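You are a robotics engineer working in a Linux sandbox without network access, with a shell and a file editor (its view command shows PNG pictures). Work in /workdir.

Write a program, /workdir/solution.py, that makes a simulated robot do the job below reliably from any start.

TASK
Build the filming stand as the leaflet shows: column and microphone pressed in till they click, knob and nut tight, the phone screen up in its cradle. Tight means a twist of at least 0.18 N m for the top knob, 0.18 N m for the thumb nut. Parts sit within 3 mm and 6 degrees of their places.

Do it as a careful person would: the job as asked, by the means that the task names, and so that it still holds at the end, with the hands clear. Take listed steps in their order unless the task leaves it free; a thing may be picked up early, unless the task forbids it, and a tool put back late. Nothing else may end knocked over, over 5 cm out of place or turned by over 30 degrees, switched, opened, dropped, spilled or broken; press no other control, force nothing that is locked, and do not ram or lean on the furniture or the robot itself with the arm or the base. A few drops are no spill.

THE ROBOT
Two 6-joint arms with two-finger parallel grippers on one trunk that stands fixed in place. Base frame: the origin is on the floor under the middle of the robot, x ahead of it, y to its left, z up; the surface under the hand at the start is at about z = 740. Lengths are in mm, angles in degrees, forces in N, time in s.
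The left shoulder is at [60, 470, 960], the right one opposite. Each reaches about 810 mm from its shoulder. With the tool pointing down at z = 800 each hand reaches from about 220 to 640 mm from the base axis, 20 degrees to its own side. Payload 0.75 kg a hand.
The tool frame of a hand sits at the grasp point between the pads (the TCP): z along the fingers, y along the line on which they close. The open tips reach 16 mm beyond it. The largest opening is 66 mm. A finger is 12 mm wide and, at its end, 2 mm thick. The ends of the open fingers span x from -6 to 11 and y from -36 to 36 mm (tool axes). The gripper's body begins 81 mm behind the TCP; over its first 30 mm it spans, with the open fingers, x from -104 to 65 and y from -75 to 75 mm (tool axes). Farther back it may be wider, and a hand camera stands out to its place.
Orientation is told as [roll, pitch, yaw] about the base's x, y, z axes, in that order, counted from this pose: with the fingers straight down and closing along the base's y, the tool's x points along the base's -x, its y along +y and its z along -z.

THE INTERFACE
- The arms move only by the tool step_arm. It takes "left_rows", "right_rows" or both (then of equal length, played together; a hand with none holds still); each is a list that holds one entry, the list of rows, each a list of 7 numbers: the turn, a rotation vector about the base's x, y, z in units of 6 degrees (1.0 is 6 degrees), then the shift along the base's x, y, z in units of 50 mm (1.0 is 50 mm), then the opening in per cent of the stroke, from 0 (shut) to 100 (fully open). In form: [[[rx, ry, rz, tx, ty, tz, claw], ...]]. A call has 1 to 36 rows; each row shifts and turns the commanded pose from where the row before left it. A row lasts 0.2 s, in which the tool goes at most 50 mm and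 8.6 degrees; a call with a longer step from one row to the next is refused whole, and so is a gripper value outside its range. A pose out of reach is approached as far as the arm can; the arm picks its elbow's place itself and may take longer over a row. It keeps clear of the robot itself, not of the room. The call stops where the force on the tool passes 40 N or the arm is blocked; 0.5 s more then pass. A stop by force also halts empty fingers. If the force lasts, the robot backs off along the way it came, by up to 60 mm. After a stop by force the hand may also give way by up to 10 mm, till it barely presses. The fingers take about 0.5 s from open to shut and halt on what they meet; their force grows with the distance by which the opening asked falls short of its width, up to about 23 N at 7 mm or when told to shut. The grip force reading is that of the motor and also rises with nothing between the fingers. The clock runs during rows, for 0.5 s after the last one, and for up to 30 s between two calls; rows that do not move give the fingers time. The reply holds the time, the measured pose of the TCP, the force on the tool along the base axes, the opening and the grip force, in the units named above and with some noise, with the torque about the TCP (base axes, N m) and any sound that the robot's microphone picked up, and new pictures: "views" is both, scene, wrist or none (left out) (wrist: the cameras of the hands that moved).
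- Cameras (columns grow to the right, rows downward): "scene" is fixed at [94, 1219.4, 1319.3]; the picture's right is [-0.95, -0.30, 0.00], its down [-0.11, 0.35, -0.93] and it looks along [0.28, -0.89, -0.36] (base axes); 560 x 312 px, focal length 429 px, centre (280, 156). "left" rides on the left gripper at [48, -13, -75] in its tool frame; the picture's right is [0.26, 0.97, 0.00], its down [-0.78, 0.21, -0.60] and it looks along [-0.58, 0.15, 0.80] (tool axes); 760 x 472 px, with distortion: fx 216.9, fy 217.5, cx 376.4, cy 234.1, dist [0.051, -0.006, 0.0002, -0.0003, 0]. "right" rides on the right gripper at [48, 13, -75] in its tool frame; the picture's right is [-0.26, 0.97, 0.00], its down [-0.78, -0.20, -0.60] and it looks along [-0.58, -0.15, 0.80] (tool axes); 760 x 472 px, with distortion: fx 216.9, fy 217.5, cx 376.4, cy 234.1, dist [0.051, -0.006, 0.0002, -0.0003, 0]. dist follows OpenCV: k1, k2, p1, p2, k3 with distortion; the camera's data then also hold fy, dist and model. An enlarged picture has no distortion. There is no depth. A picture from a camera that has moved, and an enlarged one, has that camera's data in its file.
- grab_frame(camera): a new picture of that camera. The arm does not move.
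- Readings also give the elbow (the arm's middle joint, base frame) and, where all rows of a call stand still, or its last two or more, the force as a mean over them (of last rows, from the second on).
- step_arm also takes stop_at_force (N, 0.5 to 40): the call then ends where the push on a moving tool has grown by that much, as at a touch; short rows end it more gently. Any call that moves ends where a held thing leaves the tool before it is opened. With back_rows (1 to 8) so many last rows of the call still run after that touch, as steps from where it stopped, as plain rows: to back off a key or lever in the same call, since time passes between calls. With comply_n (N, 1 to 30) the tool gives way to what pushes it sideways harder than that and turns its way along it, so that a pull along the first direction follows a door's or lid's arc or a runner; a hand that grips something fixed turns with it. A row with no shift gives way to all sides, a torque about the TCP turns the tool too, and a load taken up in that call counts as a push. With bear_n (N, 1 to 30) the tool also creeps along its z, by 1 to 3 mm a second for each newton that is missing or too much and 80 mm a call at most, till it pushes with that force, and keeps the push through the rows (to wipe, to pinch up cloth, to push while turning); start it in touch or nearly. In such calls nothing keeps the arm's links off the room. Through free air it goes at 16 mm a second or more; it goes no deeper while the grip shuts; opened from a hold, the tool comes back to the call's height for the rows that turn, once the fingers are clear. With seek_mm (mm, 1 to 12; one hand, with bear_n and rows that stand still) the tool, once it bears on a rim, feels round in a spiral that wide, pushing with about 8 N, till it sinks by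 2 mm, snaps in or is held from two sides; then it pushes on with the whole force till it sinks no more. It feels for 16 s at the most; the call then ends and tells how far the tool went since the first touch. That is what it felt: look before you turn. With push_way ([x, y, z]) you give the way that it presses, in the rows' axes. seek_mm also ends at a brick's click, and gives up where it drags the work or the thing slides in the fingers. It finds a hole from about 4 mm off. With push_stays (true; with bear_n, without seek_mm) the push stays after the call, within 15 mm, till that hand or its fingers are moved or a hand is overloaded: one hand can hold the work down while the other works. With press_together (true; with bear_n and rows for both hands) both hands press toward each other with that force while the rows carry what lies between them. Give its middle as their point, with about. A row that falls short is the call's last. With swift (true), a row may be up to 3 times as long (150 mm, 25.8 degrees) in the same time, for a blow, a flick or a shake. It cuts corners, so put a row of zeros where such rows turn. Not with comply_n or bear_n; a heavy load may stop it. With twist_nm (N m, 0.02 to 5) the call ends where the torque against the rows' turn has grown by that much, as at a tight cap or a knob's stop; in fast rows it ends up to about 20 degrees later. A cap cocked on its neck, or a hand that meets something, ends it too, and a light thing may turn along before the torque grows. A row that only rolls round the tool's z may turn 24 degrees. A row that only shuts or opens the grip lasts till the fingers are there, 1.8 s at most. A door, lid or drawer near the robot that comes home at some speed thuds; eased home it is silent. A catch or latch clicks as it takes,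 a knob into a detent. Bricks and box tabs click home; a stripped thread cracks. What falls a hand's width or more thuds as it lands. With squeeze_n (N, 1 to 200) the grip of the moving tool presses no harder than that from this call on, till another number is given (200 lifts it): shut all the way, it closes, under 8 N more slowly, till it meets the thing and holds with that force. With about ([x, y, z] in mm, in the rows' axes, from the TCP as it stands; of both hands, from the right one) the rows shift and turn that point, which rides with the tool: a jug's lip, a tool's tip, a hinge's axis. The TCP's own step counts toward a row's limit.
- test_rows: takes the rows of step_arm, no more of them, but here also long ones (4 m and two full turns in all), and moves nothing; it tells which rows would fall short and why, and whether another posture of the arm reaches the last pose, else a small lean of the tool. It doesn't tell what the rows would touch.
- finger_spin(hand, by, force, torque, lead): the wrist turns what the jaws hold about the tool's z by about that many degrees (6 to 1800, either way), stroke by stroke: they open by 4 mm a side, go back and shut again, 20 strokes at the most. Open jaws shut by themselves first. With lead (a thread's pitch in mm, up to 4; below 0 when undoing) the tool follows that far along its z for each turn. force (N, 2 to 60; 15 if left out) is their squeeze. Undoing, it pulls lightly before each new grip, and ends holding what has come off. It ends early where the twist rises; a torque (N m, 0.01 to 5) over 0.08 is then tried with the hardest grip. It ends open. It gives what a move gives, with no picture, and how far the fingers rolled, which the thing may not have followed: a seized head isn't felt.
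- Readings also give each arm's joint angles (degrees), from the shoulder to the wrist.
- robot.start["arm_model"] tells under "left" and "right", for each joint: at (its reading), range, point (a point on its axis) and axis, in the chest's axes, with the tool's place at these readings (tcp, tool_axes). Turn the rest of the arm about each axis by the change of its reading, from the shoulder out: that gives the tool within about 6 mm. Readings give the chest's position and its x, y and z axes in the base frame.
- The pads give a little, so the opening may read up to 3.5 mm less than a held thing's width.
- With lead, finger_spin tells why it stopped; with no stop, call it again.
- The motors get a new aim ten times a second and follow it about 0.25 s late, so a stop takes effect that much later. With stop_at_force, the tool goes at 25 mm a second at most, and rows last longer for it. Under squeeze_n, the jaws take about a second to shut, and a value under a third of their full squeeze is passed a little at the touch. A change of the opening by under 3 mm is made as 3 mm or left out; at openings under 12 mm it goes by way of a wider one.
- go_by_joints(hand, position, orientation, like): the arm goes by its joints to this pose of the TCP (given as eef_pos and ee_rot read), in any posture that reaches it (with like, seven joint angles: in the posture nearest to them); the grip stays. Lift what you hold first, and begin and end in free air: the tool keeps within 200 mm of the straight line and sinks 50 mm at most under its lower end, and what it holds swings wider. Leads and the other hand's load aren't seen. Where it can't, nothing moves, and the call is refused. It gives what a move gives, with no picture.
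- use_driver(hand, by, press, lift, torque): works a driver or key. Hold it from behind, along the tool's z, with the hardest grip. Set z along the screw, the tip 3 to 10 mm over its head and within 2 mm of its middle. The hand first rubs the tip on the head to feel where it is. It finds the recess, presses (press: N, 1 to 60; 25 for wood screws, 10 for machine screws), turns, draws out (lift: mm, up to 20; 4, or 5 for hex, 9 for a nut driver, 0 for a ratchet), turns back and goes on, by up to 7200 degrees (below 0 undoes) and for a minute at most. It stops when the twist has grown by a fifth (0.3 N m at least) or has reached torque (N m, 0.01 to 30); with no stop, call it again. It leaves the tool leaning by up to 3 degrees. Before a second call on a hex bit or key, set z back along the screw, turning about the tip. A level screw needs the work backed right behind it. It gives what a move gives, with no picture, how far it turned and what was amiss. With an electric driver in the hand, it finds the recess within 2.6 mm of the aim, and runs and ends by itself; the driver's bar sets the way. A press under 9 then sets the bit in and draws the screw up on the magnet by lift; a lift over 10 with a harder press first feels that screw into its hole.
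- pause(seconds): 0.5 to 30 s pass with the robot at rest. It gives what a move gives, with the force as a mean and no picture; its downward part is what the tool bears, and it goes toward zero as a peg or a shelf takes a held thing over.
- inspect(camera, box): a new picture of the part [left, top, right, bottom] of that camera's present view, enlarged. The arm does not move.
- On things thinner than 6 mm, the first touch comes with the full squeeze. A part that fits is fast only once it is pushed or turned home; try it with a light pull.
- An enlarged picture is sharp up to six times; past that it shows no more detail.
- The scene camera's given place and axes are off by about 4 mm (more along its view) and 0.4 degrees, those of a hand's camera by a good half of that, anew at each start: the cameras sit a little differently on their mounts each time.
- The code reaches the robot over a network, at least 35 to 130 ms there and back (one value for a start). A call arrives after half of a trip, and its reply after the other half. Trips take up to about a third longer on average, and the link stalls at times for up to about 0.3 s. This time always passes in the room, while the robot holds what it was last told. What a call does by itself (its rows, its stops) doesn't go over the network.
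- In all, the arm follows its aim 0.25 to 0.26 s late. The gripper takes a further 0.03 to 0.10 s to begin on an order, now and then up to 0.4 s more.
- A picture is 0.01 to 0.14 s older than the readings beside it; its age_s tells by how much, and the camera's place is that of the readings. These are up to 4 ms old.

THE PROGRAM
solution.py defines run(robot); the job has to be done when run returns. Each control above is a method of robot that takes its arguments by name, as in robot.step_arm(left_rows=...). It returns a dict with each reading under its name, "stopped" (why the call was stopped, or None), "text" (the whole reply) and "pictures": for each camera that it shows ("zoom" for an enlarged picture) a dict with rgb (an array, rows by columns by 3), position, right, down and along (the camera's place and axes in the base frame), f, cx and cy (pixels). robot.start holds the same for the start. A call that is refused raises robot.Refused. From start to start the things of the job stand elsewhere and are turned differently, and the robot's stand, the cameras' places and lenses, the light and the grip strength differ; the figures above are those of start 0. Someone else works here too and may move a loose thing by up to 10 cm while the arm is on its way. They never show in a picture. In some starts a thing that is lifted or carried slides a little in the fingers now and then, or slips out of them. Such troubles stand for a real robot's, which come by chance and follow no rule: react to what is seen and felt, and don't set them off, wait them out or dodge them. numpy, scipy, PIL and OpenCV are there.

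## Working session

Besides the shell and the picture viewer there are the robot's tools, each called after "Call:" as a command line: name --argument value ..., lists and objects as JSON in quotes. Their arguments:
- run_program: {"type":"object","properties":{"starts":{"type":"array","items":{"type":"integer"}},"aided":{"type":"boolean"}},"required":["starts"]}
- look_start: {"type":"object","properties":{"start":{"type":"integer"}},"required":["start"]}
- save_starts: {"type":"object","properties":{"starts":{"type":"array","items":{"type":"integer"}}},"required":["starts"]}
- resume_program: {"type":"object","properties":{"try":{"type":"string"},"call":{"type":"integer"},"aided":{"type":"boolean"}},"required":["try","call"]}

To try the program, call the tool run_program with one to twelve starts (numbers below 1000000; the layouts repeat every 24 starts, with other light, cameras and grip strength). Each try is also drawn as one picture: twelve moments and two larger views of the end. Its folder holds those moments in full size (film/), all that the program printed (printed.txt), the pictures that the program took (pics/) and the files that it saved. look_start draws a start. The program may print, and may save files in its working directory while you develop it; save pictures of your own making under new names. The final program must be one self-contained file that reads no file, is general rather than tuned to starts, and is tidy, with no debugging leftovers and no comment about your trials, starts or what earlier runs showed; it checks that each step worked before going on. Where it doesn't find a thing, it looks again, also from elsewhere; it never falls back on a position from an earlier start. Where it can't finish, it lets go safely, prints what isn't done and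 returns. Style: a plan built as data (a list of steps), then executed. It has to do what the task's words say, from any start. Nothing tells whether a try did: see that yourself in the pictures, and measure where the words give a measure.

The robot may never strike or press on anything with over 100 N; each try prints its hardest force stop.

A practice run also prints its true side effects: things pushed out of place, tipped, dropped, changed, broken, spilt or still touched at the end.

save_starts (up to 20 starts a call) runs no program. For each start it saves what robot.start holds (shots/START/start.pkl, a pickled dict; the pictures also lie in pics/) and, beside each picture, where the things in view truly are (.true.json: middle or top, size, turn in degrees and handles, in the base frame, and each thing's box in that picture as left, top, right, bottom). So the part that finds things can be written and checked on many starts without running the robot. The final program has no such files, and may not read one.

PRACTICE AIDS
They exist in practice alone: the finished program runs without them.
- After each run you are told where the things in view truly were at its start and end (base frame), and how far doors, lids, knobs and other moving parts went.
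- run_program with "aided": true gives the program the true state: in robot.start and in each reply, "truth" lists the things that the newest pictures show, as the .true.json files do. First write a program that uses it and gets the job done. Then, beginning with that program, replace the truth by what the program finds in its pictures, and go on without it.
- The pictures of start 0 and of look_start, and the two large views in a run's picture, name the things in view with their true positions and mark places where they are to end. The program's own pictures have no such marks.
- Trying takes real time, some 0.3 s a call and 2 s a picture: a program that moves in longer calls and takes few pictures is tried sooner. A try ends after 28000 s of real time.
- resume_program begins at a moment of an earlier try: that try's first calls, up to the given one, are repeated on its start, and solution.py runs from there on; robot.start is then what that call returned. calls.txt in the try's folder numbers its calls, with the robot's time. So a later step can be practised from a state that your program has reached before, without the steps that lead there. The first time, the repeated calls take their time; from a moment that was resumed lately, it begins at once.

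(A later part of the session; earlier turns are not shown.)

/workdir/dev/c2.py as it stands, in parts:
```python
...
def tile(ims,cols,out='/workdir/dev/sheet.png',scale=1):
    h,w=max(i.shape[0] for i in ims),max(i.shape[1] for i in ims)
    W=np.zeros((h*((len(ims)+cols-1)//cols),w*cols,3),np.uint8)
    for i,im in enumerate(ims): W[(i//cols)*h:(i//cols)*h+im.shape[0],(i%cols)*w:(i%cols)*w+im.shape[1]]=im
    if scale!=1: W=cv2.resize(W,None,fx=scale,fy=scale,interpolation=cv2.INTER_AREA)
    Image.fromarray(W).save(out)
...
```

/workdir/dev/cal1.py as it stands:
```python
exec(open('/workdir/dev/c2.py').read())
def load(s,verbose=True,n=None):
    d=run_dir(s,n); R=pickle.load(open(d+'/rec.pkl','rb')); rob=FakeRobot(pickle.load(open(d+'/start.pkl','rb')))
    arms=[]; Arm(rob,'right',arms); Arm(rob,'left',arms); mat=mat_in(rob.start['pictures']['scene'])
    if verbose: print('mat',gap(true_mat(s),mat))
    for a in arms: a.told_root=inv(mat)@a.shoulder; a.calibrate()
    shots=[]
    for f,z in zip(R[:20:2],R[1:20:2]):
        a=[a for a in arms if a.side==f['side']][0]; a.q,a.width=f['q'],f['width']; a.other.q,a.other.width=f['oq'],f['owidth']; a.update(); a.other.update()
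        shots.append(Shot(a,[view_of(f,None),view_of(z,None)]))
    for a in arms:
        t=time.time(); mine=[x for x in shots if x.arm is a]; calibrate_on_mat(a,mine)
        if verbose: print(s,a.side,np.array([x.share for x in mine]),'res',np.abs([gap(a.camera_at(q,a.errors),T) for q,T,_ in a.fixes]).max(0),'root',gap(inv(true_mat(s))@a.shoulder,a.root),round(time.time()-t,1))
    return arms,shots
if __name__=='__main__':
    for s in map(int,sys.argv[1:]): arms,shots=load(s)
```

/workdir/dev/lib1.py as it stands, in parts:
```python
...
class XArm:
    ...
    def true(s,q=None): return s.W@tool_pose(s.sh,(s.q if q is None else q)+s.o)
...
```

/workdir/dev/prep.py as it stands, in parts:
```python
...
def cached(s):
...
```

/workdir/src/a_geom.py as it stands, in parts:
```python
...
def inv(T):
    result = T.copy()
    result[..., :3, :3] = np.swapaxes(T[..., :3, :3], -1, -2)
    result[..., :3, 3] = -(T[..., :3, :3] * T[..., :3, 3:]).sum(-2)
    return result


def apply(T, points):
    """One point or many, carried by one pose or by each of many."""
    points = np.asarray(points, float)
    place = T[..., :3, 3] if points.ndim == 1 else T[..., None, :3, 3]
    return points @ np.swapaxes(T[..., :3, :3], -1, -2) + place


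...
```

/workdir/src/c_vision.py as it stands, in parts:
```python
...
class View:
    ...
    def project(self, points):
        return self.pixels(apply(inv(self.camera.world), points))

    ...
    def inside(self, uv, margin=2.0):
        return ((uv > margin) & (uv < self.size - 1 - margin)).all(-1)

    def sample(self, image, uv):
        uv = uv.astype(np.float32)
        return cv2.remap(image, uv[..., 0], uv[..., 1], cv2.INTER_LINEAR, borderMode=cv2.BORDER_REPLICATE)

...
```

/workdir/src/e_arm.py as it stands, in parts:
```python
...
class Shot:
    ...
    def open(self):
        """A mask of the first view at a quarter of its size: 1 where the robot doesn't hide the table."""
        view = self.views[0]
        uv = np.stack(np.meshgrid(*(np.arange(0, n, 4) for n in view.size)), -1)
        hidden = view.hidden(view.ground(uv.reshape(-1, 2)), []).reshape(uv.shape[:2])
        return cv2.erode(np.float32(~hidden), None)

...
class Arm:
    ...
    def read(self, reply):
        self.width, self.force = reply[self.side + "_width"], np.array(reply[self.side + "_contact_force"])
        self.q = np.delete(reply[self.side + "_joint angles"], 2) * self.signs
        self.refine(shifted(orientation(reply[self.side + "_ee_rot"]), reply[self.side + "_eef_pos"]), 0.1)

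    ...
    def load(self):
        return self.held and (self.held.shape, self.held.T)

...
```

```bash
cd /workdir && cat src/k_fitting.py src/l_builder.py src/m_plan.py; cat dev/hook.py dev/lim.py dev/x8.py dev/p1.py
```

```text
# ---------------------------------------------------------------------------
# Bringing a held part into its seat
# ---------------------------------------------------------------------------
class Fitting:
    """A held part over its seat. Heights count from the seat; offsets and leans are in the host's axes."""

    def __init__(self, scout, step, host, hold):
        self.scout, self.step, self.host, self.hold = scout, step, host, hold
        self.arm, self.part, self.watchers = hold.arm, hold.arm.held, [hold.arm]
        period = KINDS[step.part][1]
        turned = yaw_of(inv(hold.grasp @ self.part.T))
        self.seat = pose(step.seat, spin(2, wrap(turned, period) - turned if period else -turned))

    def tool_at(self, height, offset=0 * Z, lean=0 * Z):
        return self.host.world @ nudged(self.seat, np.append(height * Z + offset, lean)) @ inv(self.part.T)

    @property
    def miss(self):
        return gap(self.seat, inv(self.host.world) @ self.part.world)

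    @property
    def height(self):
        return self.miss[2]

    @property
    def mouth(self):
        return apply(self.host.world @ self.seat, (self.step.gate + self.step.clear) / 2 * Z)

    def post_watcher(self):
        """Brings the other arm's camera to where it sees the seat from the side."""
        room, arm, hold = self.scout.room, self.arm, self.hold
        points = self.mouth + np.vstack([circle(self.step.span / 3, z, n=6) for z in (2, 12)])
        sight = unit(self.mouth - (self.tool_at(self.step.clear + 5) @ arm.camera.T)[:3, 3])
        q = room.vantage(arm.other, points, [body for body in room.standing if body is not self.host],
                         arm.movers(hold.postures, hold.opening), sight)
        if q is not None:
            if np.abs(q - arm.other.q).max() > 0.5:
                arm.other.trim = np.eye(4)
                room.travel(arm.other, q, Arm.STROKE)
            self.watchers = room.arms

    def study(self, radii=(3, 1.5, 0.8)):
        return self.scout.study(self.watchers, self.host, self.mouth, self.step.span, radii)

    def move(self, *stations):
        """Goes in touch through these stations (height, offset, lean), a millimetre or two a row."""
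        tools = [self.arm.hand.T] + [self.tool_at(*station) for station in stations]
        counts = [int(max(norm(step[:3]) / 2, norm(step[3:]) / 1.5)) + 1 for step in map(gap, tools, tools[1:])]
        path = self.arm.joints(np.vstack(list(map(between, tools, tools[1:], counts))))
        if leeway(path).min() < -4:
            raise Trouble(f"the {self.arm.side} arm can't reach that far")
        self.arm.follow(path, free=False)

    def bearings(self):
        """The ways in which the part may lean, the easiest first."""
        room, step = self.scout.room, self.step
        ways = spin(2, step.bearings)[:, :3, 0]
        q = self.arm.joints(np.array([self.tool_at(step.gate, 0 * Z, LEAN * np.cross(Z, way)) for way in ways]))
        space = clearance(self.arm.movers(np.nan_to_num(q), self.arm.width), room.obstacles(), 10)
        costs = np.minimum(strain(q), 30) + crowding(space, 0, 10, 20) + np.where(leeway(q) > -2, 0, np.inf)
        return [ways[i] for i in np.argsort(costs) if np.isfinite(costs[i])]

    def drop_in(self, offset):
        gate = self.step.gate
        self.arm.settle(self.tool_at(gate + 1.5 + 2.2 * (self.step.clear > gate), offset), 0.8, 3)
        self.move((gate - 6, offset))

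    def lean_in(self, way):
        """Leans the part so that its low side dips past the rim, draws that side to the wall and rights the part."""
        gate, girth, lean = self.step.gate, self.step.girth, LEAN * np.cross(Z, way)
        draw, dip = np.sign(girth) * way, abs(girth) * np.radians(LEAN)
        slack = np.clip(abs(girth) / 3, 1.1, 2.5)
        self.arm.settle(self.tool_at(gate + dip + 1.5, -slack * draw, lean), 0.9, 3)
        self.move((gate - 3, -slack * draw, lean))
        note("dipped", self.miss, gate)
        self.move((gate - 3, 3 * draw, lean))
        note("drawn", self.miss)
        self.move((gate - 4, 2.5 * draw), (gate - 7, 0 * Z))

    def enter(self):
        step, arm = self.step, self.arm
        ways = self.bearings()
        for attempt in range(10):
            if attempt:
                arm.glide(self.tool_at(step.gate + 6), 4, free=False)
                self.study()
            if ways and (attempt % 3 != 0 if step.chamfered else attempt % 3 != 2):
                way = ways.pop(0)
                ways.append(way)
                arm.glide(self.tool_at(step.gate + 8, 0 * Z, LEAN * np.cross(Z, way)), 4)
                self.lean_in(way)
            else:
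                way = None
                self.drop_in(0.25 * np.sqrt(attempt) * spin(2, 137.5 * attempt)[:3, 0])
            note("enter", attempt, way, "sank", step.gate - self.height, self.miss)
            if self.height < step.gate - 2.2:
                return
        raise Trouble(f"the {step.part} doesn't go in")

    def slide(self):
        """Lowers the part to where it is let go, rocking it where it sticks."""
        end, stride, stalls = self.hold.drop + self.step.proud, 6.0, 0
        while self.height > end + 1 and stalls <= self.step.rocks:
            start = self.height
            level = max(start - stride, end - 3)
            if stride < 6:
                ways = spin(2, 90 * np.arange(4))[:, :3, 0]
                self.move(*[(level, 0.7 * way, (0.6 + stalls / 5) * np.cross(Z, way)) for way in ways], (level,))
            else:
                self.arm.glide(self.tool_at(level), 5, free=False)
            note("slide", stride, level, self.miss)
            stuck = start - self.height < (start - level) / 2
            stride, stalls = (5.0, stalls + 1) if stuck else (min(2 * stride, 18), stalls)
# ---------------------------------------------------------------------------
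# Handling
# ---------------------------------------------------------------------------
class Builder:
    def __init__(self, robot):
        arms = []
        for side in ("right", "left"):
            Arm(robot, side, arms)
        self.room = Room(arms)
        self.scout = Scout(robot, self.room)

    def built(self, kind):
        return next(body for body in self.room.built if body.name == kind)

    def choose(self, step):
        """The part for a step, the holds of its next leg and whether that leg ends in its seat."""
        room, seat, options = self.room, self.built(step.host).world @ pose(step.seat), []
        parts = [body for body in room.things if body.name == step.part and body not in room.built]
        seats = [Holds(room, arm, parts[0], seat, step.clear + 20, drop) for arm in room.arms for drop in {0, step.drop}]
        for part in parts:
            picks = [Holds(room, arm, part, part.world, LIFT) for arm in room.arms]
            options += [(*best_carry(a, b), part, True) for a in picks for b in seats if a.arm is b.arm]
            if min(option[0] for option in options) > 130:
                cost, holds = best_detour(part, picks, seats, room, room)
                options.append((cost + 40, holds, part, False))
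        _, holds, part, final = min(options, key=lambda option: option[0])
        if holds is None:
            raise Trouble(f"no hand can bring the {step.part} to its place")
        return part, holds, final

    def approach(self, hold, goal, opening=None):
        """Takes the tool of a hold to a pose, with the other arm out of its way."""
        arm, q = hold.arm, hold.arm.joints(goal)
        if leeway(q) < -4:
            raise Trouble(f"the {arm.side} arm can't reach that far")
        postures = np.vstack([hold.postures, np.linspace(arm.q, q, 6)])
        if clearance(arm.movers(postures, Arm.STROKE, arm.load), arm.other.bodies, 40).min() < 25:
            self.scout.park(arm.other)
        self.room.travel(arm, q, opening)

    def reach_for(self, part, hold):
        """Brings the open fingers round a part."""
        arm = hold.arm
        arm.trim = np.eye(4)
        self.approach(hold, shifted(part.world @ hold.grasp, BACK_OFF * hold.way), hold.opening)
        if part in self.room.built:
            self.scout.study([arm], part, apply(part.world @ hold.grasp, PINCH), 45)
        elif not self.scout.look_at(arm, part):
            raise Trouble(f"the {part.name} is not where it was")
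        goal = part.world @ hold.grasp
        arm.glide(shifted(goal, 22 * hold.way), 10)
        arm.glide(shifted(goal, 8 * hold.way), 6)
        arm.glide(goal, 4)
        if norm(apply(arm.hand.T, PINCH) - apply(goal, PINCH)) > 1.4:
            arm.settle(goal, 1.2, 3, hold.way)

    def pick(self, part, hold):
        arm = hold.arm
        self.reach_for(part, hold)
        goal = part.world @ hold.grasp
        seen = apply(inv(arm.hand.T), goal[:3, 3])
        arm.grip(0)
        if abs(arm.width - hold.width) > 4:
            raise Trouble(f"the {part.name} is not between the fingers")
        part.parent, part.T, arm.held = arm.hand, shifted(inv(hold.grasp), seen * (1, 0, 1)), part
        arm.lag.reload()
        arm.glide(shifted(arm.hand.T, LIFT * Z), 8)
        return self.scout.look_at_load(arm)

    def let_go(self, hold):
        arm, part = hold.arm, hold.arm.held
        arm.send([arm.lag.aim(arm.q)])
        part.attach(None)
        arm.held = None
        arm.grip(hold.opening)
        arm.lag.reload()
        arm.glide(shifted(arm.hand.T, BACK_OFF * hold.way), 8)
        arm.trim = np.eye(4)

    def set_down(self, hold):
        arm, part = hold.arm, hold.arm.held
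        self.approach(hold, shifted(hold.part.T @ inv(part.T), LIFT * Z))
        self.scout.look_at_load(arm)
        goal = hold.part.T @ inv(part.T)
        arm.glide(shifted(goal, 8 * Z), 8)
        arm.glide(shifted(goal, -3 * Z), 3, free=False)
        self.let_go(hold)
        part.T = hold.part.T
        self.scout.look_at(arm, part)

    def fit_in(self, step, hold):
        room, arm, part = self.room, hold.arm, hold.arm.held
        fitting = Fitting(self.scout, step, self.built(step.host), hold)
        self.approach(hold, fitting.tool_at(step.clear + 20))
        fitting.post_watcher()
        fitting.study((5, 3, 1.5, 0.8))
        arm.glide(fitting.tool_at(step.clear + 6), 5)
        fitting.study()
        if step.clear > step.gate:
            arm.glide(fitting.tool_at(step.gate + 6), 5)
        fitting.enter()
        fitting.slide()
        self.let_go(hold)
        part.parent, part.T = fitting.host, pose(step.seat)
        self.scout.seats[part] = part.T
        room.built.append(part)
        self.scout.study(fitting.watchers, part, apply(part.world, part.shape.middle), step.span)
        note("seated", gap(pose(step.seat), part.T))

    def press(self, step):
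        """Takes a part by its neck and presses it down, harder and harder, till it clicks."""
        part = self.built(step.part)
        grasps = grasps_of(part.name, True)
        options = [best_carry(Holds(self.room, arm, part, part.world, 0, grasps=grasps)) for arm in self.room.arms]
        _, (hold,) = min(options, key=lambda option: option[0])
        note("press hold", desc(hold), apply(hold.grasp, PINCH))
        arm = hold.arm
        self.reach_for(part, hold)
        arm.grip(0)
        arm.glide(shifted(arm.hand.T, -6 * Z * (hold.width == 0)), 2, free=False)
        start, direction, clicks = arm.hand.T, np.sign(arm.push(arm.q, -Z)), arm.clicks
        for force in range(4, 32, 3):
            sunk = apply(arm.hand.T, PINCH) - apply(start, PINCH)
            q = arm.joints(shifted(start, Z * sunk))
            pushes = np.vstack([circle(2, -force, n=4), -force * Z])
            arm.send([arm.lag.aim(q, direction) + arm.push(q, push) for push in pushes])
            note("press", force, apply(arm.hand.T, PINCH) - apply(start, PINCH), gap(start, arm.hand.T)[3:], arm.force, arm.width)
            if arm.clicks > clicks or sunk[2] < -10 or norm(arm.force) > 32:
                break
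        arm.send(np.linspace(arm.aim, arm.lag.aim(arm.q), 4)[1:])
        arm.grip(hold.opening)
        arm.glide(shifted(arm.hand.T, BACK_OFF * hold.way), 8)

    def carry_out(self, step):
        getattr(self, step.action)(step)

    def fit(self, step):
        for _ in range(3):
            part, (first, last), final = self.choose(step)
            self.pick(part, first)
            if final:
                return self.fit_in(step, last)
            self.set_down(last)
# ---------------------------------------------------------------------------
# The plan
# ---------------------------------------------------------------------------
LEAN = 7.0
CORNERS, ALL_ROUND, SIDES = (45, 135, 225, 315), tuple(range(0, 360, 45)), (90, 270)


@dataclass
class Step:
    """An action with a part. To fit it is to bring it to its seat, a place in its host's frame.

    Coming down, it is free till clear mm over its seat and is guided from gate mm on. girth is half the width of the
    peg that it puts in (below 0: of the hole that it puts over a peg). It may be let go drop mm over its seat."""
    action: str
    part: str
    host: str = ""
    seat: tuple = ()
    gate: float = 0.0
    clear: float = 0.0
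    girth: float = 0.0
    bearings: tuple = ALL_ROUND
    chamfered: bool = True
    drop: float = 0.0
    proud: float = 0.0
    rocks: int = 2
    span: float = 42.0


PLAN = [
    Step("fit", "column", "base", (*COLUMN_AT, 14), 27.6, 27.6, 14, CORNERS, False, proud=2.5),
    Step("press", "column"),
    Step("fit", "microphone", "base", (*MIC_AT, 15.8), 13.8, 13.8, 3, chamfered=False, proud=2.5),
    Step("press", "microphone"),
    Step("fit", "short spacer", "column", (0, 0, 33.8), 159.4, 184, -14, CORNERS, drop=45),
    Step("fit", "yoke", "column", (0, 0, 88.8), 104.4, 129, -14, CORNERS, rocks=8),
    Step("fit", "long spacer", "column", (0, 0, 104.8), 88.4, 113, -14, CORNERS, drop=35),
    Step("fit", "boom", "column", (0, 0, 179.8), 13.4, 38, -14, CORNERS, rocks=5),
    Step("fit", "washer", "column", (0, 0, 195.8), 21.9, 21.9, -4, drop=9),
    Step("fit", "knob", "column", (0, 0, 204.8), 12.9, 12.9, -4),
    Step("tighten", "knob"),
    Step("fit", "lamp", "yoke", (LAMP_HOLE[0], -LAMP_HOLE[1], -8), 23.7, 23.7, 14.5, chamfered=False),
    Step("fit", "lamp", "yoke", (*LAMP_HOLE, -8), 23.7, 23.7, 14.5, chamfered=False),
    Step("fit", "weight", "boom", (BOOM_STUD, 0, 15.8), 40.2, 40.2, -4, drop=27),
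    Step("fit", "weight", "boom", (BOOM_STUD, 0, 27.8), 28.2, 28.2, -4, drop=15),
    Step("fit", "nut", "boom", (BOOM_STUD, 0, 39.8), 16.2, 16.2, -4),
    Step("tighten", "nut"),
    Step("fit", "cradle", "boom", (CRADLE_AT, 0, 15.8), 5.7, 5.7, -4, SIDES, span=70),
    Step("fit", "phone", "cradle", (0, 0, 7.4), 6.9, 6.9, 25, (0, 180), span=70),
]


def run(robot):
    builder = Builder(robot)
    builder.scout.survey()
    for step in PLAN:
        builder.carry_out(step)

# ---- dev hooks
import pickle,time,traceback,os
from PIL import Image
np.set_printoptions(precision=2,suppress=True,linewidth=200)
LOG=open('log.txt','w',buffering=1); DEV=dict(calls=0,t=0,n=0,t0=time.time(),fits=[],views=[])
def note(*a):
    print('%4d %5.0f'%(DEV['calls'],DEV['t']),*['%.2f'%x if isinstance(x,(float,np.floating)) else x for x in a],file=LOG)
class Spy:
    def __init__(s,r): s._r=r; s.start=r.start; s.Refused=r.Refused
    def __getattr__(s,n):
        def f(**k):
            DEV['calls']+=1; r=getattr(s._r,n)(**k); DEV['t']=r.get('time_s',DEV['t']); DEV['r']=r
            if n not in('inspect','grab_frame'):
                import re
                t=[l for l in re.sub(r"(left|right) joints allow a turn about the tool's z of: \[.*?\]|stops so far: \d+, the hardest at \d+ N","",r['text']).split('\n') if l.strip() and not l.startswith(('left_','right_','chest','time_s'))]
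                if t: note('  >',*t)
            return r
        return f
def overlay(view,bodies,hiders,gamma=.7):
    im=(255*(view.rgb/255.)**gamma).astype(np.uint8)
    for t in traces_of([view],bodies,hiders,1):
        for q,m in zip(t.misses()[1],t.matched()): cv2.circle(im,(int(q[0]*16),int(q[1]*16)),13,(0,255,0) if m else (255,0,0),-1,cv2.LINE_AA,4)
    return im[::-1,::-1] if view.camera.world[2,1]>0 else im
def freeze(views,bodies,free,hiders,radii,priors):
    ids={}
    def enc(b):
        if b is None: return None
        if id(b) not in ids:
            ids[id(b)]=[len(ids),None]; ids[id(b)][1]=(b.name,b.T.copy(),enc(b.parent),None if b.shape is None else float(b.shape.hull[:,1].mean()) if b.shape.corners else 0)
        return ids[id(b)][0]
    d=dict(views=[(cv2.imencode('.png',v.rgb)[1],v.f,v.centre,v.k,enc(v.camera),[enc(b) for b in v.blinders]) for v in views],bodies=[enc(b) for b in bodies],free={enc(b):s for b,s in free.items()},hiders=[enc(b) for b in hiders],radii=radii,priors={enc(b):T for b,T in (priors or {}).items()})
    d['nodes']=dict(ids.values()); return d
_fit=fit
def fit(views,bodies,free,hiders,radii=(4,2,1),priors=None):
    import sys
    who=sys._getframe(1).f_code.co_name
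    if who in('rate','calibrate_on_mat'): return _fit(views,bodies,free,hiders,radii,priors)
    before={b:b.T for b in free}; DEV['n']+=1; os.makedirs('fits',exist_ok=True)
    pickle.dump(freeze(views,bodies,free,hiders,radii,priors),open('fits/%03d.pkl'%DEV['n'],'wb'))
    r=_fit(views,bodies,free,hiders,radii,priors)
    note('fit%03d'%DEV['n'],who,' '.join('%s %.2f/%d'%(b.name[:6],*s) for b,s in r.items()),'|',' '.join('%s%s'%(b.name[:6],gap(T,b.T).round(1)) for b,T in before.items() if np.abs(gap(T,b.T)).max()>.25))
    if views:
        ims=[overlay(v,bodies,hiders) for v in views]; h=min(i.shape[0] for i in ims)
        Image.fromarray(np.hstack([i[:h] for i in ims])).save('fits/%03d.jpg'%DEV['n'],quality=88)
    return r
def desc(h):
    T=h.arm.frames(h.postures[0])[-1]; return '%s%.0f%s%s az%.0f c%.0f'%(h.arm.side[0],180-tilt_of(T),'u' if T[2,0]<0 else '^','d' if h.drop else '',np.degrees(np.arctan2(T[1,2],T[0,2])),h.cost)
def spy(cls,name,show):
    f=getattr(cls,name)
    def g(*a,**k):
        r=f(*a,**k); note(name,*show(r,*a,**k)); return r
    setattr(cls,name,g)
spy(Builder,'choose',lambda r,s,step,*a,**k:('=====',step.part,r[0].place.round(),desc(r[1][0]),'|',desc(r[1][1]),apply(r[1][0].grasp,PINCH).round(),r[2]))
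spy(Arm,'grip',lambda r,s,o:(o,s.width))
spy(Scout,'stock_up',lambda r,s,shots:[' '.join('%s%s'%(b.name[:5],b.place.round().astype(int)) for b in s.room.things)])
_init=Trouble.__init__
def _tinit(s,*a): _init(s,*a); note('TROUBLE',*a)
Trouble.__init__=_tinit
_run=run
def run(robot):
    try: _run(Spy(robot))
    except Exception: traceback.print_exc(file=LOG); print(traceback.format_exc()[-300:])
    note('real',time.time()-DEV['t0'])

def save_state(b,name):
    B=b.room.things; ix=lambda x: None if x is None else B.index(x) if x in B else -1-[a.hand for a in b.room.arms].index(x)
    pickle.dump(dict(start=DEV['start'],calls=DEV['calls'],arms=[{k:getattr(a,k) for k in('told_root','errors','fixes','trim','aim','opening')}|dict(held=ix(a.held),lagstate=(a.lag.terms,a.lag.doubt)) for a in b.room.arms],
        things=[(x.name,x.T,ix(x.parent)) for x in B],built=[ix(x) for x in b.room.built],seats={ix(x):T for x,T in b.scout.seats.items()}),open(name,'wb'))
def load_state(robot,path):
    d=pickle.load(open(path,'rb')); now=robot.start; robot.start=DEV['start']=d['start']; b=Builder(robot); DEV['calls']=d['calls']
    B=b.room.things=[Body(n,SHAPES[n],T) for n,T,_ in d['things']]; ob=lambda i: None if i is None else B[i] if i>=0 else b.room.arms[-1-i].hand
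    for x,(_,_,p) in zip(B,d['things']): x.parent=ob(p)
    b.room.built=[B[i] for i in d['built']]; b.scout.seats={B[i]:T for i,T in d['seats'].items()}
    for a,s in zip(b.room.arms,d['arms']):
        a.__dict__.update({k:v for k,v in s.items() if k!='lag'}); a.lag.terms,a.lag.doubt=s.get('lagstate',(a.lag.terms,a.lag.doubt)); a.held=ob(s['held']); a.calibrate(); a.trim=s['trim']; a.read(now)
    b.room.locate_stand(); return b
SENDS=open('sends.pkl','wb')
_send=Arm.send
def _logged_send(s,aims,*a,**k):
    import sys
    f=sys._getframe(1); names=[]
    while f and len(names)<4: names.append(f.f_code.co_name); f=f.f_back
    rec=dict(side=s.side,aim0=s.aim.copy(),q0=s.q.copy(),aims=np.array(aims),held=s.held and s.held.name,who=names,tag=DEV.get('tag'),lag=s.lag.terms.copy())
    try: _send(s,aims,*a,**k)
    finally:
        pickle.dump(rec|dict(q=s.q.copy(),aim=s.aim.copy(),force=s.force,moment=DEV['r'][s.side+'_moment'],call=DEV['calls'],t=DEV['t']),SENDS); SENDS.flush()
Arm.send=_logged_send
def _run(robot):
    DEV['start']=dict(robot.start)
    if RESUME: builder=load_state(robot,'/workdir/runs/%s/state_%d.pkl'%RESUME)
    else: builder=Builder(robot); builder.scout.survey()
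    for k in range(RESUME[1] if RESUME else 0,LIMIT):
        save_state(builder,'state_%d.pkl'%k); note('STATE',k)
        if k not in SKIP: builder.carry_out(PLAN[k])
    save_state(builder,'state_%d.pkl'%LIMIT); note('STATE',LIMIT)
def truth(tag,arm,names=('top knob','stand base','thumb nut')):
    r=arm.robot.grab_frame(camera=arm.side); T=r.get('truth') or []
    T=T['things'] if isinstance(T,dict) else T
    note('  TRUTH',tag,[(t['name'][:9],t['centre'],t['yaw'],t['tilt']) for t in T if t['name'] in names])
def stroke(arm,axis,start,angle,sink,pace=4,free=False,**o):
    n=int(abs(angle)/pace)+1; a=np.linspace(0,1,n+1)[1:]
    tools=shifted(axis@spin(2,a*angle)@inv(axis)@start,-np.outer(a*0+sink,Z))
    arm.follow(arm.joints(tools),free=free,**o); return tools[-1]
def test(b,step):
    room=b.room; seat=b.built(step.host).world@pose(step.seat); part=[x for x in room.things if x.name==step.part][0]
    for twist in (120,100,80,60):
        opts=[best_carry(Holds(room,a,part,part.world,LIFT),Holds(room,a,part,shifted(seat,Z*step.gate),20,0,twist)) for a in room.arms]
        note(twist,[(round(o[0],1) if o[1] else None,o[1] and [desc(h) for h in o[1]]) for o in opts])
        c,holds=min(opts,key=lambda o:o[0])
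        if c<110: break
    first,hold=holds; arm=hold.arm; b.pick(part,first)
    f=Fitting(b.scout,step,b.built(step.host),hold); b.approach(hold,f.tool_at(step.clear+20)); f.post_watcher(); f.study((5,3,1.5,.8))
    arm.glide(f.tool_at(step.clear+6),5); f.study(); truth('over',arm.other)
    f.drop_in(0*Z); note('dropped',f.miss,arm.force); f.study(); note('seen',f.miss); truth('on',arm.other)
    axis=f.host.world@f.seat; start=f.tool_at(f.height); part.attach(None); arm.held=None
    for k in range(8):
        T=start
        for i in range(4):
            T=stroke(arm,axis,T,-twist/4,0); note('  turn',apply(arm.hand.T,PINCH)-apply(T,PINCH),gap(T,arm.hand.T)[3:],arm.force,DEV['r'][arm.side+'_moment'],arm.width)
        truth('turned',arm.other); arm.grip(hold.opening); truth('open',arm.other)
        stroke(arm,axis,T,twist,0,5,True); note('  back',apply(arm.hand.T,PINCH)-apply(start,PINCH)); arm.grip(0)
        start=shifted(start,-.4*Z)
def _run(robot):
    DEV['start']=dict(robot.start); b=load_state(robot,'/workdir/runs/%s/state_%d.pkl'%RESUME)
    for x in b.room.built[1:]:
        x.T=b.scout.seats[x]=pose([s for s in PLAN if s.part==x.name][0].seat) if x.name!='microphone' else x.T
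    test(b,PLAN[9])
exec(open('/workdir/dev/prep.py').read())
import copy
def desc(h): 
    T=h.arm.frames(h.postures[0])[-1]; return '%s%.0f%s%s:%.0f'%(h.arm.side[0],180-tilt_of(T),'u' if T[2,0]<0 else '^','d' if h.drop else '',h.cost)
def world(s):
    arms,shots=cached(s); room=Room(arms); room.locate_stand()
    room.things=[Body(n,SHAPES[n],T) for n,T in pickle.load(open(f'/workdir/dev/found_{s}.pkl','rb'))]
    if s==7: [b for b in room.things if b.name=='column'][0].T=pose((100,-165,4))
    room.built=[room.things[0]]; return arms,room
for s in map(int,sys.argv[1:]):
    arms,room=world(s)
    built={'base':room.things[0]}; done=room.built; out=[]; t0=time.time()
    for st in PLAN:
        if st.action=='tighten':
            part=built[st.part]; txt=st.part+' turn:'
            for tw in (105,90,75,60,45,30):
                c,h=min((best_carry(Holds(room,a,part,part.world,10,0,tw)) for a in arms),key=lambda r:r[0])
                if h:
                    h=h[0]; ko=[Body('',sh,T) for sh,P in h.arm.movers(h.postures,h.opening) for T in P]; t=time.time()
                    c2,h2=best_carry(Holds(room,h.arm.other,done[0],done[0].world,0,grasps=grasps_of('base',True),keep_off=ko))
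                    txt+=' %d[%s|%s(%.0fs)]'%(tw,desc(h),h2 and desc(h2[0])+str(apply(h2[0].grasp,PINCH)[:2].round()),time.time()-t)
                    if c<40: break
            out.append(txt)
        if st.action!='fit': continue
        seat=built[st.host].world@pose(st.seat); txt=st.part[:5]+':'
        for leg in range(3):
            t=time.time(); res=[]
            for part in [b for b in room.things if b.name==st.part and b not in done]:
                picks=[Holds(room,a,part,part.world,40) for a in arms]; seats=[Holds(room,a,part,seat,st.clear+20,d) for a in arms for d in {0,st.drop}]
                res+=[(*best_carry(p,q),part,True,picks,seats) for p in picks for q in seats if p.arm is q.arm]
            c,h,part,direct,picks,seats=min(res,key=lambda r:r[0])
            if c>130:
                c2,h2=best_detour(part,picks,seats,room,room)
                if c2+40<c: c,h,direct=c2,h2,False
            if h is None: txt+='NONE'+str(part.place.round())+str([(x.arm.side[0],round(min(999,x.costs.min()))) for x in picks+seats]); break
            txt+='%.0f[%s|%s](%.0fs)'%(c,desc(h[0]),desc(h[1]),time.time()-t)
            if direct: break
            part.T=h[1].part.T; txt+=str(part.place.round())
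        if leg or c>80: out.append(txt)
        part.T=seat; built[st.part]=part; done.append(part)
    print(s,'\n  '.join(out).replace('. ',' ').replace('.]',']'),round(time.time()-t0),flush=True)
```

```bash
cd /workdir && ls; ls shots; ls dev | tr '\n' ' '; cat dev/prep.py; python3 - <<'E'
import json,glob
for d in sorted(glob.glob('shots/*'),key=lambda s:int(s.split('/')[1])):
    seen={}
    for f in glob.glob(d+'/pics/*.true.json'):
        T=json.load(open(f)); T=T['things'] if isinstance(T,dict) else T
        for t in T: seen[t['name']]=t
    print(d,[(k,v.get('centre'),v.get('size'),v.get('yaw'),v.get('tilt')) for k,v in seen.items() if 'leaf' in k or 'mat' in k or 'base' in k])
print(seen.keys())
E
```

```text
__pycache__
build.sh
dev
dv.sh
lg.sh
old
pics
runs
shots
solution.py
src
start0
0
1
10
11
12
13
2
3
4
5
6
7
8
9
a3.py ba1.pkl ba1.py ba2.pkl ba2.py c2.py cache_0.pkl cache_1.pkl cache_13.pkl cache_4.pkl cache_5.pkl cache_7.pkl cache_8.pkl cache_9.pkl cal1.py cfg.py common.py e1.py e2.py e3.py ed.py err1.py err2.py f1.py found_0.pkl found_1.pkl found_13.pkl found_4.pkl found_5.pkl found_7.pkl found_8.pkl found_9.pkl fs.py g1.py g2.py g3.py grav.py grav2.py hook.py hook_rec.py kp.py leaf.py leaf_a.png leaf_b.png leaf_b2.png lf.py lib0.py lib1.py lim.py m1.py o2.py ortho.py p1.py p2.py plat.py prep.py pshapes.py s1.py scenes.png sheet.png sheet.py snaps.py tab.py x1.py x2.py x3.py x4.py x5.py x6.py x7.py x8.py exec(open('/workdir/dev/cal1.py').read().split("if __name__")[0])
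import re
def cached(s):
    f=f'/workdir/dev/cache_{s}.pkl'
    if not os.path.exists(f):
        arms,shots=load(s,False)
        pickle.dump(([(a.told_root,a.errors,a.fixes) for a in arms],[(x.camera.T,0) for x in shots]),open(f,'wb'))
    A,S=pickle.load(open(f,'rb'))
    d=run_dir(s); R=pickle.load(open(d+'/rec.pkl','rb')); rob=FakeRobot(pickle.load(open(d+'/start.pkl','rb')))
    arms=[]; Arm(rob,'right',arms); Arm(rob,'left',arms); shots=[]
    for a,(r,e,fx) in zip(arms,A): a.told_root,a.errors,a.fixes=r,e,fx; a.calibrate()
    for f,z,(T,B) in zip(R[:20:2],R[1:20:2],S):
        a=[a for a in arms if a.side==f['side']][0]; a.q,a.width=f['q'],f['width']; a.other.q,a.other.width=f['oq'],f['owidth']; a.update(); a.other.update()
        shots.append(Shot(a,[view_of(f,None),view_of(z,None)])); shots[-1].camera.T=T
    return arms,shots
def true_parts(s):
    M=inv(true_mat(s)); out=[]
    for t in truth_things(s):
        n=NAMES[t['name']]; out.append((n,apply(M,t['centre']),t['yaw']+90,t['tilt']))
    return out
shots/0 [('stand base', [500.0, 5.0, 767.0], [170.0, 170.0, 42.0], -90.0, 0)]
shots/1 [('stand base', [450.0, -145.0, 767.0], [170.0, 170.0, 42.0], -90.0, 0)]
shots/2 [('stand base', [450.0, 55.0, 767.0], [170.0, 170.0, 42.0], -90.0, 0)]
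shots/3 [('stand base', [400.0, -45.0, 767.0], [170.0, 170.0, 42.0], -90.0, 0)]
shots/4 [('stand base', [450.0, -45.0, 767.0], [170.0, 170.0, 42.0], -90.0, 0)]
shots/5 [('stand base', [500.0, 55.0, 767.0], [170.0, 170.0, 42.0], -90.0, 0)]
shots/6 [('stand base', [450.0, 5.0, 767.0], [170.0, 170.0, 42.0], -90.0, 0)]
shots/7 [('stand base', [500.0, -95.0, 767.0], [170.0, 170.0, 42.0], -90.0, 0)]
shots/8 [('stand base', [500.0, 5.0, 767.0], [170.0, 170.0, 42.0], -90.0, 0)]
shots/9 [('stand base', [400.0, 5.0, 767.0], [170.0, 170.0, 42.0], -90.0, 0)]
shots/10 [('stand base', [450.0, 5.0, 767.0], [170.0, 170.0, 42.0], -90.0, 0)]
shots/11 [('stand base', [450.0, -95.0, 767.0], [170.0, 170.0, 42.0], -90.0, 0)]
shots/12 [('stand base', [400.0, 5.0, 767.0], [170.0, 170.0, 42.0], -90.0, 0)]
shots/13 [('stand base', [550.0, 5.0, 767.0], [170.0, 170.0, 42.0], -90.0, 0)]
dict_keys(['short spacer', 'long spacer', 'lamp yoke', 'spot lamp', 'camera boom', 'thick washer', 'counterweight', 'phone cradle', 'phone', 'square column', 'top knob', 'thumb nut', 'microphone', 'stand base'])
```

View /workdir/start0/pics/000_scene.png

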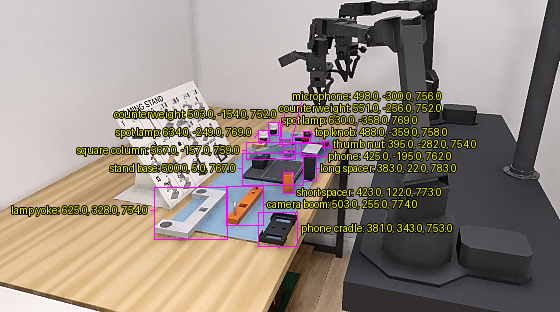

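```bash
cd /workdir && cat dev/lf.py dev/leaf.py dev/sheet.py dev/common.py dev/cal1.py | cut -c1-220
```

```text
exec(open('dev/common.py').read())
L=pickle.load(open('runs/008_start0/log.pkl','rb')); CT,BT,P=pickle.load(open('dev/ba2.pkl','rb'))
def ortho(i,P): v=View(L[i],Body('c',None,CT[i//2])); uv=v.project(P); return v.sample(v.rgb,uv)*v.inside(uv)[...,None].astype(np.uint8)
xs,ys=np.meshgrid(np.arange(900,100,-1.),np.arange(520,-520,-2.),indexing='ij')
ims=[]
for i in(54,58,38):
    im=ortho(i,np.stack([xs,ys,0*xs+740],-1)).copy()
    for x in range(150,900,50): cv2.putText(im,'-%d'%(x-515),(0,900-x+4),0,.4,(255,0,0))
    for y in range(-500,520,100): cv2.putText(im,'|%d'%(y-5),((520-y)//2-2,10),0,.4,(255,0,0))
    ims.append(im)
tile(ims,3)
import pickle,numpy as np,cv2
from PIL import Image
o=pickle.load(open('runs/005_start0/leaf.pkl','rb'))
# plane guess
c=np.array([789,110,873.]); 
import sys
tilt=np.radians(float(sys.argv[1]))
u=np.array([0,-1,0.]); v=-np.array([np.sin(tilt),0,np.cos(tilt)])
S=4.2;W,H=1800,1400
X,Y=np.meshgrid((np.arange(W)-W/2)/S,(np.arange(H)-H/2)/S)
P=c+X[...,None]*u+Y[...,None]*v
for name,idx in (('a',range(1,7)),('b',range(8,14))):
  img=np.zeros((H,W,3),np.uint8)
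  for i in idx:
    p=o[i]; d=P-p['position']; z=d@p['along']
    mx=(p['f']*(d@p['right'])/z+p['cx']).astype('f'); my=(p['f']*(d@p['down'])/z+p['cy']).astype('f')
    m=(mx>1)&(mx<758)&(my>1)&(my<470)&(z>0)
    w=cv2.remap(p['rgb'],mx,my,cv2.INTER_CUBIC); img[m]=w[m]
  img=np.clip(img*1.5,0,255).astype(np.uint8)
  Image.fromarray(img).save('dev/leaf_%s.png'%name)
import pickle,sys
from PIL import Image,ImageDraw
import numpy as np
def sheet(ps,out,cols=2,scale=1.0,gamma=0.7):
    w,h=int(760*scale),int(473*scale)
    W=Image.new('RGB',(w*cols,h*((len(ps)+cols-1)//cols)))
    for i,p in enumerate(ps):
        a=p['rgb'][::-1,::-1] if p.get('cam')!='scene' else p['rgb']
        im=Image.fromarray((255*(a/255.)**gamma).astype(np.uint8)).resize((w,h),Image.LANCZOS); ImageDraw.Draw(im).text((4,4),str(p.get('tag','')),fill=(255,255,0))
        W.paste(im,((i%cols)*w,(i//cols)*h))
    W.save(out)
if __name__=='__main__':
    L=pickle.load(open(sys.argv[1],'rb')); idx=eval(sys.argv[2])
    sheet([L[i] for i in idx],'dev/sheet.png',int(sys.argv[3]) if len(sys.argv)>3 else 2,float(sys.argv[4]) if len(sys.argv)>4 else 1)
import sys,pickle,json,time
for f in ('src/a_geom.py','dev/pshapes.py','src/c_vision.py','src/d_kin.py','dev/lib0.py'): exec(open('/workdir/'+f).read())
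from PIL import Image
def campose(p): 
    R=np.array([p['right'],p['down'],p['along']]).T; u,_,v=np.linalg.svd(R); return pose(p['position'],u@v)
def overlay(view,bodies,hiders,S=1,gamma=.7):
    im=cv2.resize((255*(view.rgb/255.)**gamma).astype(np.uint8),None,fx=S,fy=S,interpolation=cv2.INTER_CUBIC)
    for t in traces_of([view],bodies,hiders,1):
        uv=t.misses()[1]
        for q,m in zip(uv,t.matched()): cv2.circle(im,(int(((q[0]+.5)*S-.5)*16),int(((q[1]+.5)*S-.5)*16)),14,(0,255,0) if m else (255,0,0),-1,cv2.LINE_AA,4)
    return im[::-1,::-1]
def tile(ims,cols,out='/workdir/dev/sheet.png',scale=1):
    h,w=max(i.shape[0] for i in ims),max(i.shape[1] for i in ims)
    W=np.zeros((h*((len(ims)+cols-1)//cols),w*cols,3),np.uint8)
    for i,im in enumerate(ims): W[(i//cols)*h:(i//cols)*h+im.shape[0],(i%cols)*w:(i%cols)*w+im.shape[1]]=im
    if scale!=1: W=cv2.resize(W,None,fx=scale,fy=scale,interpolation=cv2.INTER_AREA)
    Image.fromarray(W).save(out)
NAMES={'stand base':'base','square column':'column','microphone':'mic','short spacer':'short','long spacer':'long','lamp yoke':'yoke','camera boom':'boom','thick washer':'washer','counterweight':'weight','top knob':'knob
CENTRE=dict(base=(0,0,21),column=(0,0,109),mic=(0,0,37),short=(0,0,27.5),long=(0,0,37.5),yoke=(-28,0,8),boom=(-20,0,28),washer=(0,0,4.5),weight=(0,0,6),knob=(0,0,12),nut=(0,0,8),lamp=(0,0,23),cradle=(0,0,7.5),phone=(0,0,
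def truth_things(s):
    seen={}
    for c in ('scene','left','right'):
        for t in json.load(open(f'/workdir/shots/{s}/pics/000_{c}.true.json'))['things']: seen[(t['name'],tuple(t['centre']))]=t
    return list(seen.values())
np.set_printoptions(precision=2,suppress=True,linewidth=200)
exec(open('/workdir/dev/c2.py').read())
def load(s,verbose=True,n=None):
    d=run_dir(s,n); R=pickle.load(open(d+'/rec.pkl','rb')); rob=FakeRobot(pickle.load(open(d+'/start.pkl','rb')))
    arms=[]; Arm(rob,'right',arms); Arm(rob,'left',arms); mat=mat_in(rob.start['pictures']['scene'])
    if verbose: print('mat',gap(true_mat(s),mat))
    for a in arms: a.told_root=inv(mat)@a.shoulder; a.calibrate()
    shots=[]
    for f,z in zip(R[:20:2],R[1:20:2]):
        a=[a for a in arms if a.side==f['side']][0]; a.q,a.width=f['q'],f['width']; a.other.q,a.other.width=f['oq'],f['owidth']; a.update(); a.other.update()
        shots.append(Shot(a,[view_of(f,None),view_of(z,None)]))
    for a in arms:
        t=time.time(); mine=[x for x in shots if x.arm is a]; calibrate_on_mat(a,mine)
        if verbose: print(s,a.side,np.array([x.share for x in mine]),'res',np.abs([gap(a.camera_at(q,a.errors),T) for q,T,_ in a.fixes]).max(0),'root',gap(inv(true_mat(s))@a.shoulder,a.root),round(time.time()-t,1))
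    return arms,shots
if __name__=='__main__':
    for s in map(int,sys.argv[1:]): arms,shots=load(s)
```

```bash
cd /workdir && cat > dev/lf2.py <<'E'
exec(open('/workdir/dev/prep.py').read())
ims=[]
xs,ys=np.meshgrid(np.arange(330,110,-1.),np.arange(460,-460,-1.),indexing='ij')
for s in (0,1,5,9,13):
    arms,shots=cached(s)
    P=np.stack([xs,ys,0*xs-6],-1); best=np.zeros(xs.shape); im=np.zeros(xs.shape+(3,),np.uint8)
    for sh in shots:
        v=sh.views[0]; uv=v.project(P); ray=sh.camera.place-P
        w=v.inside(uv)*v.sample(sh.open,uv/4)*ray[...,2]/(ray**2).sum(-1)*(apply(inv(sh.camera.world),P)[...,2]>0)
        m=w>best; im[m]=v.sample(v.rgb,uv)[m]; best=np.maximum(best,w)
    for x in range(150,330,50): cv2.putText(im,'-%d'%x,(0,330-x+4),0,.4,(255,0,0)); im[330-x,::6]=(255,0,0)
    for y in range(-400,460,100): cv2.putText(im,'|%d'%y,(460-y-2,10),0,.4,(255,0,0))
    ims.append(im)
tile(ims,1)
E
python3 dev/lf2.py
```

```text
(no output)
```

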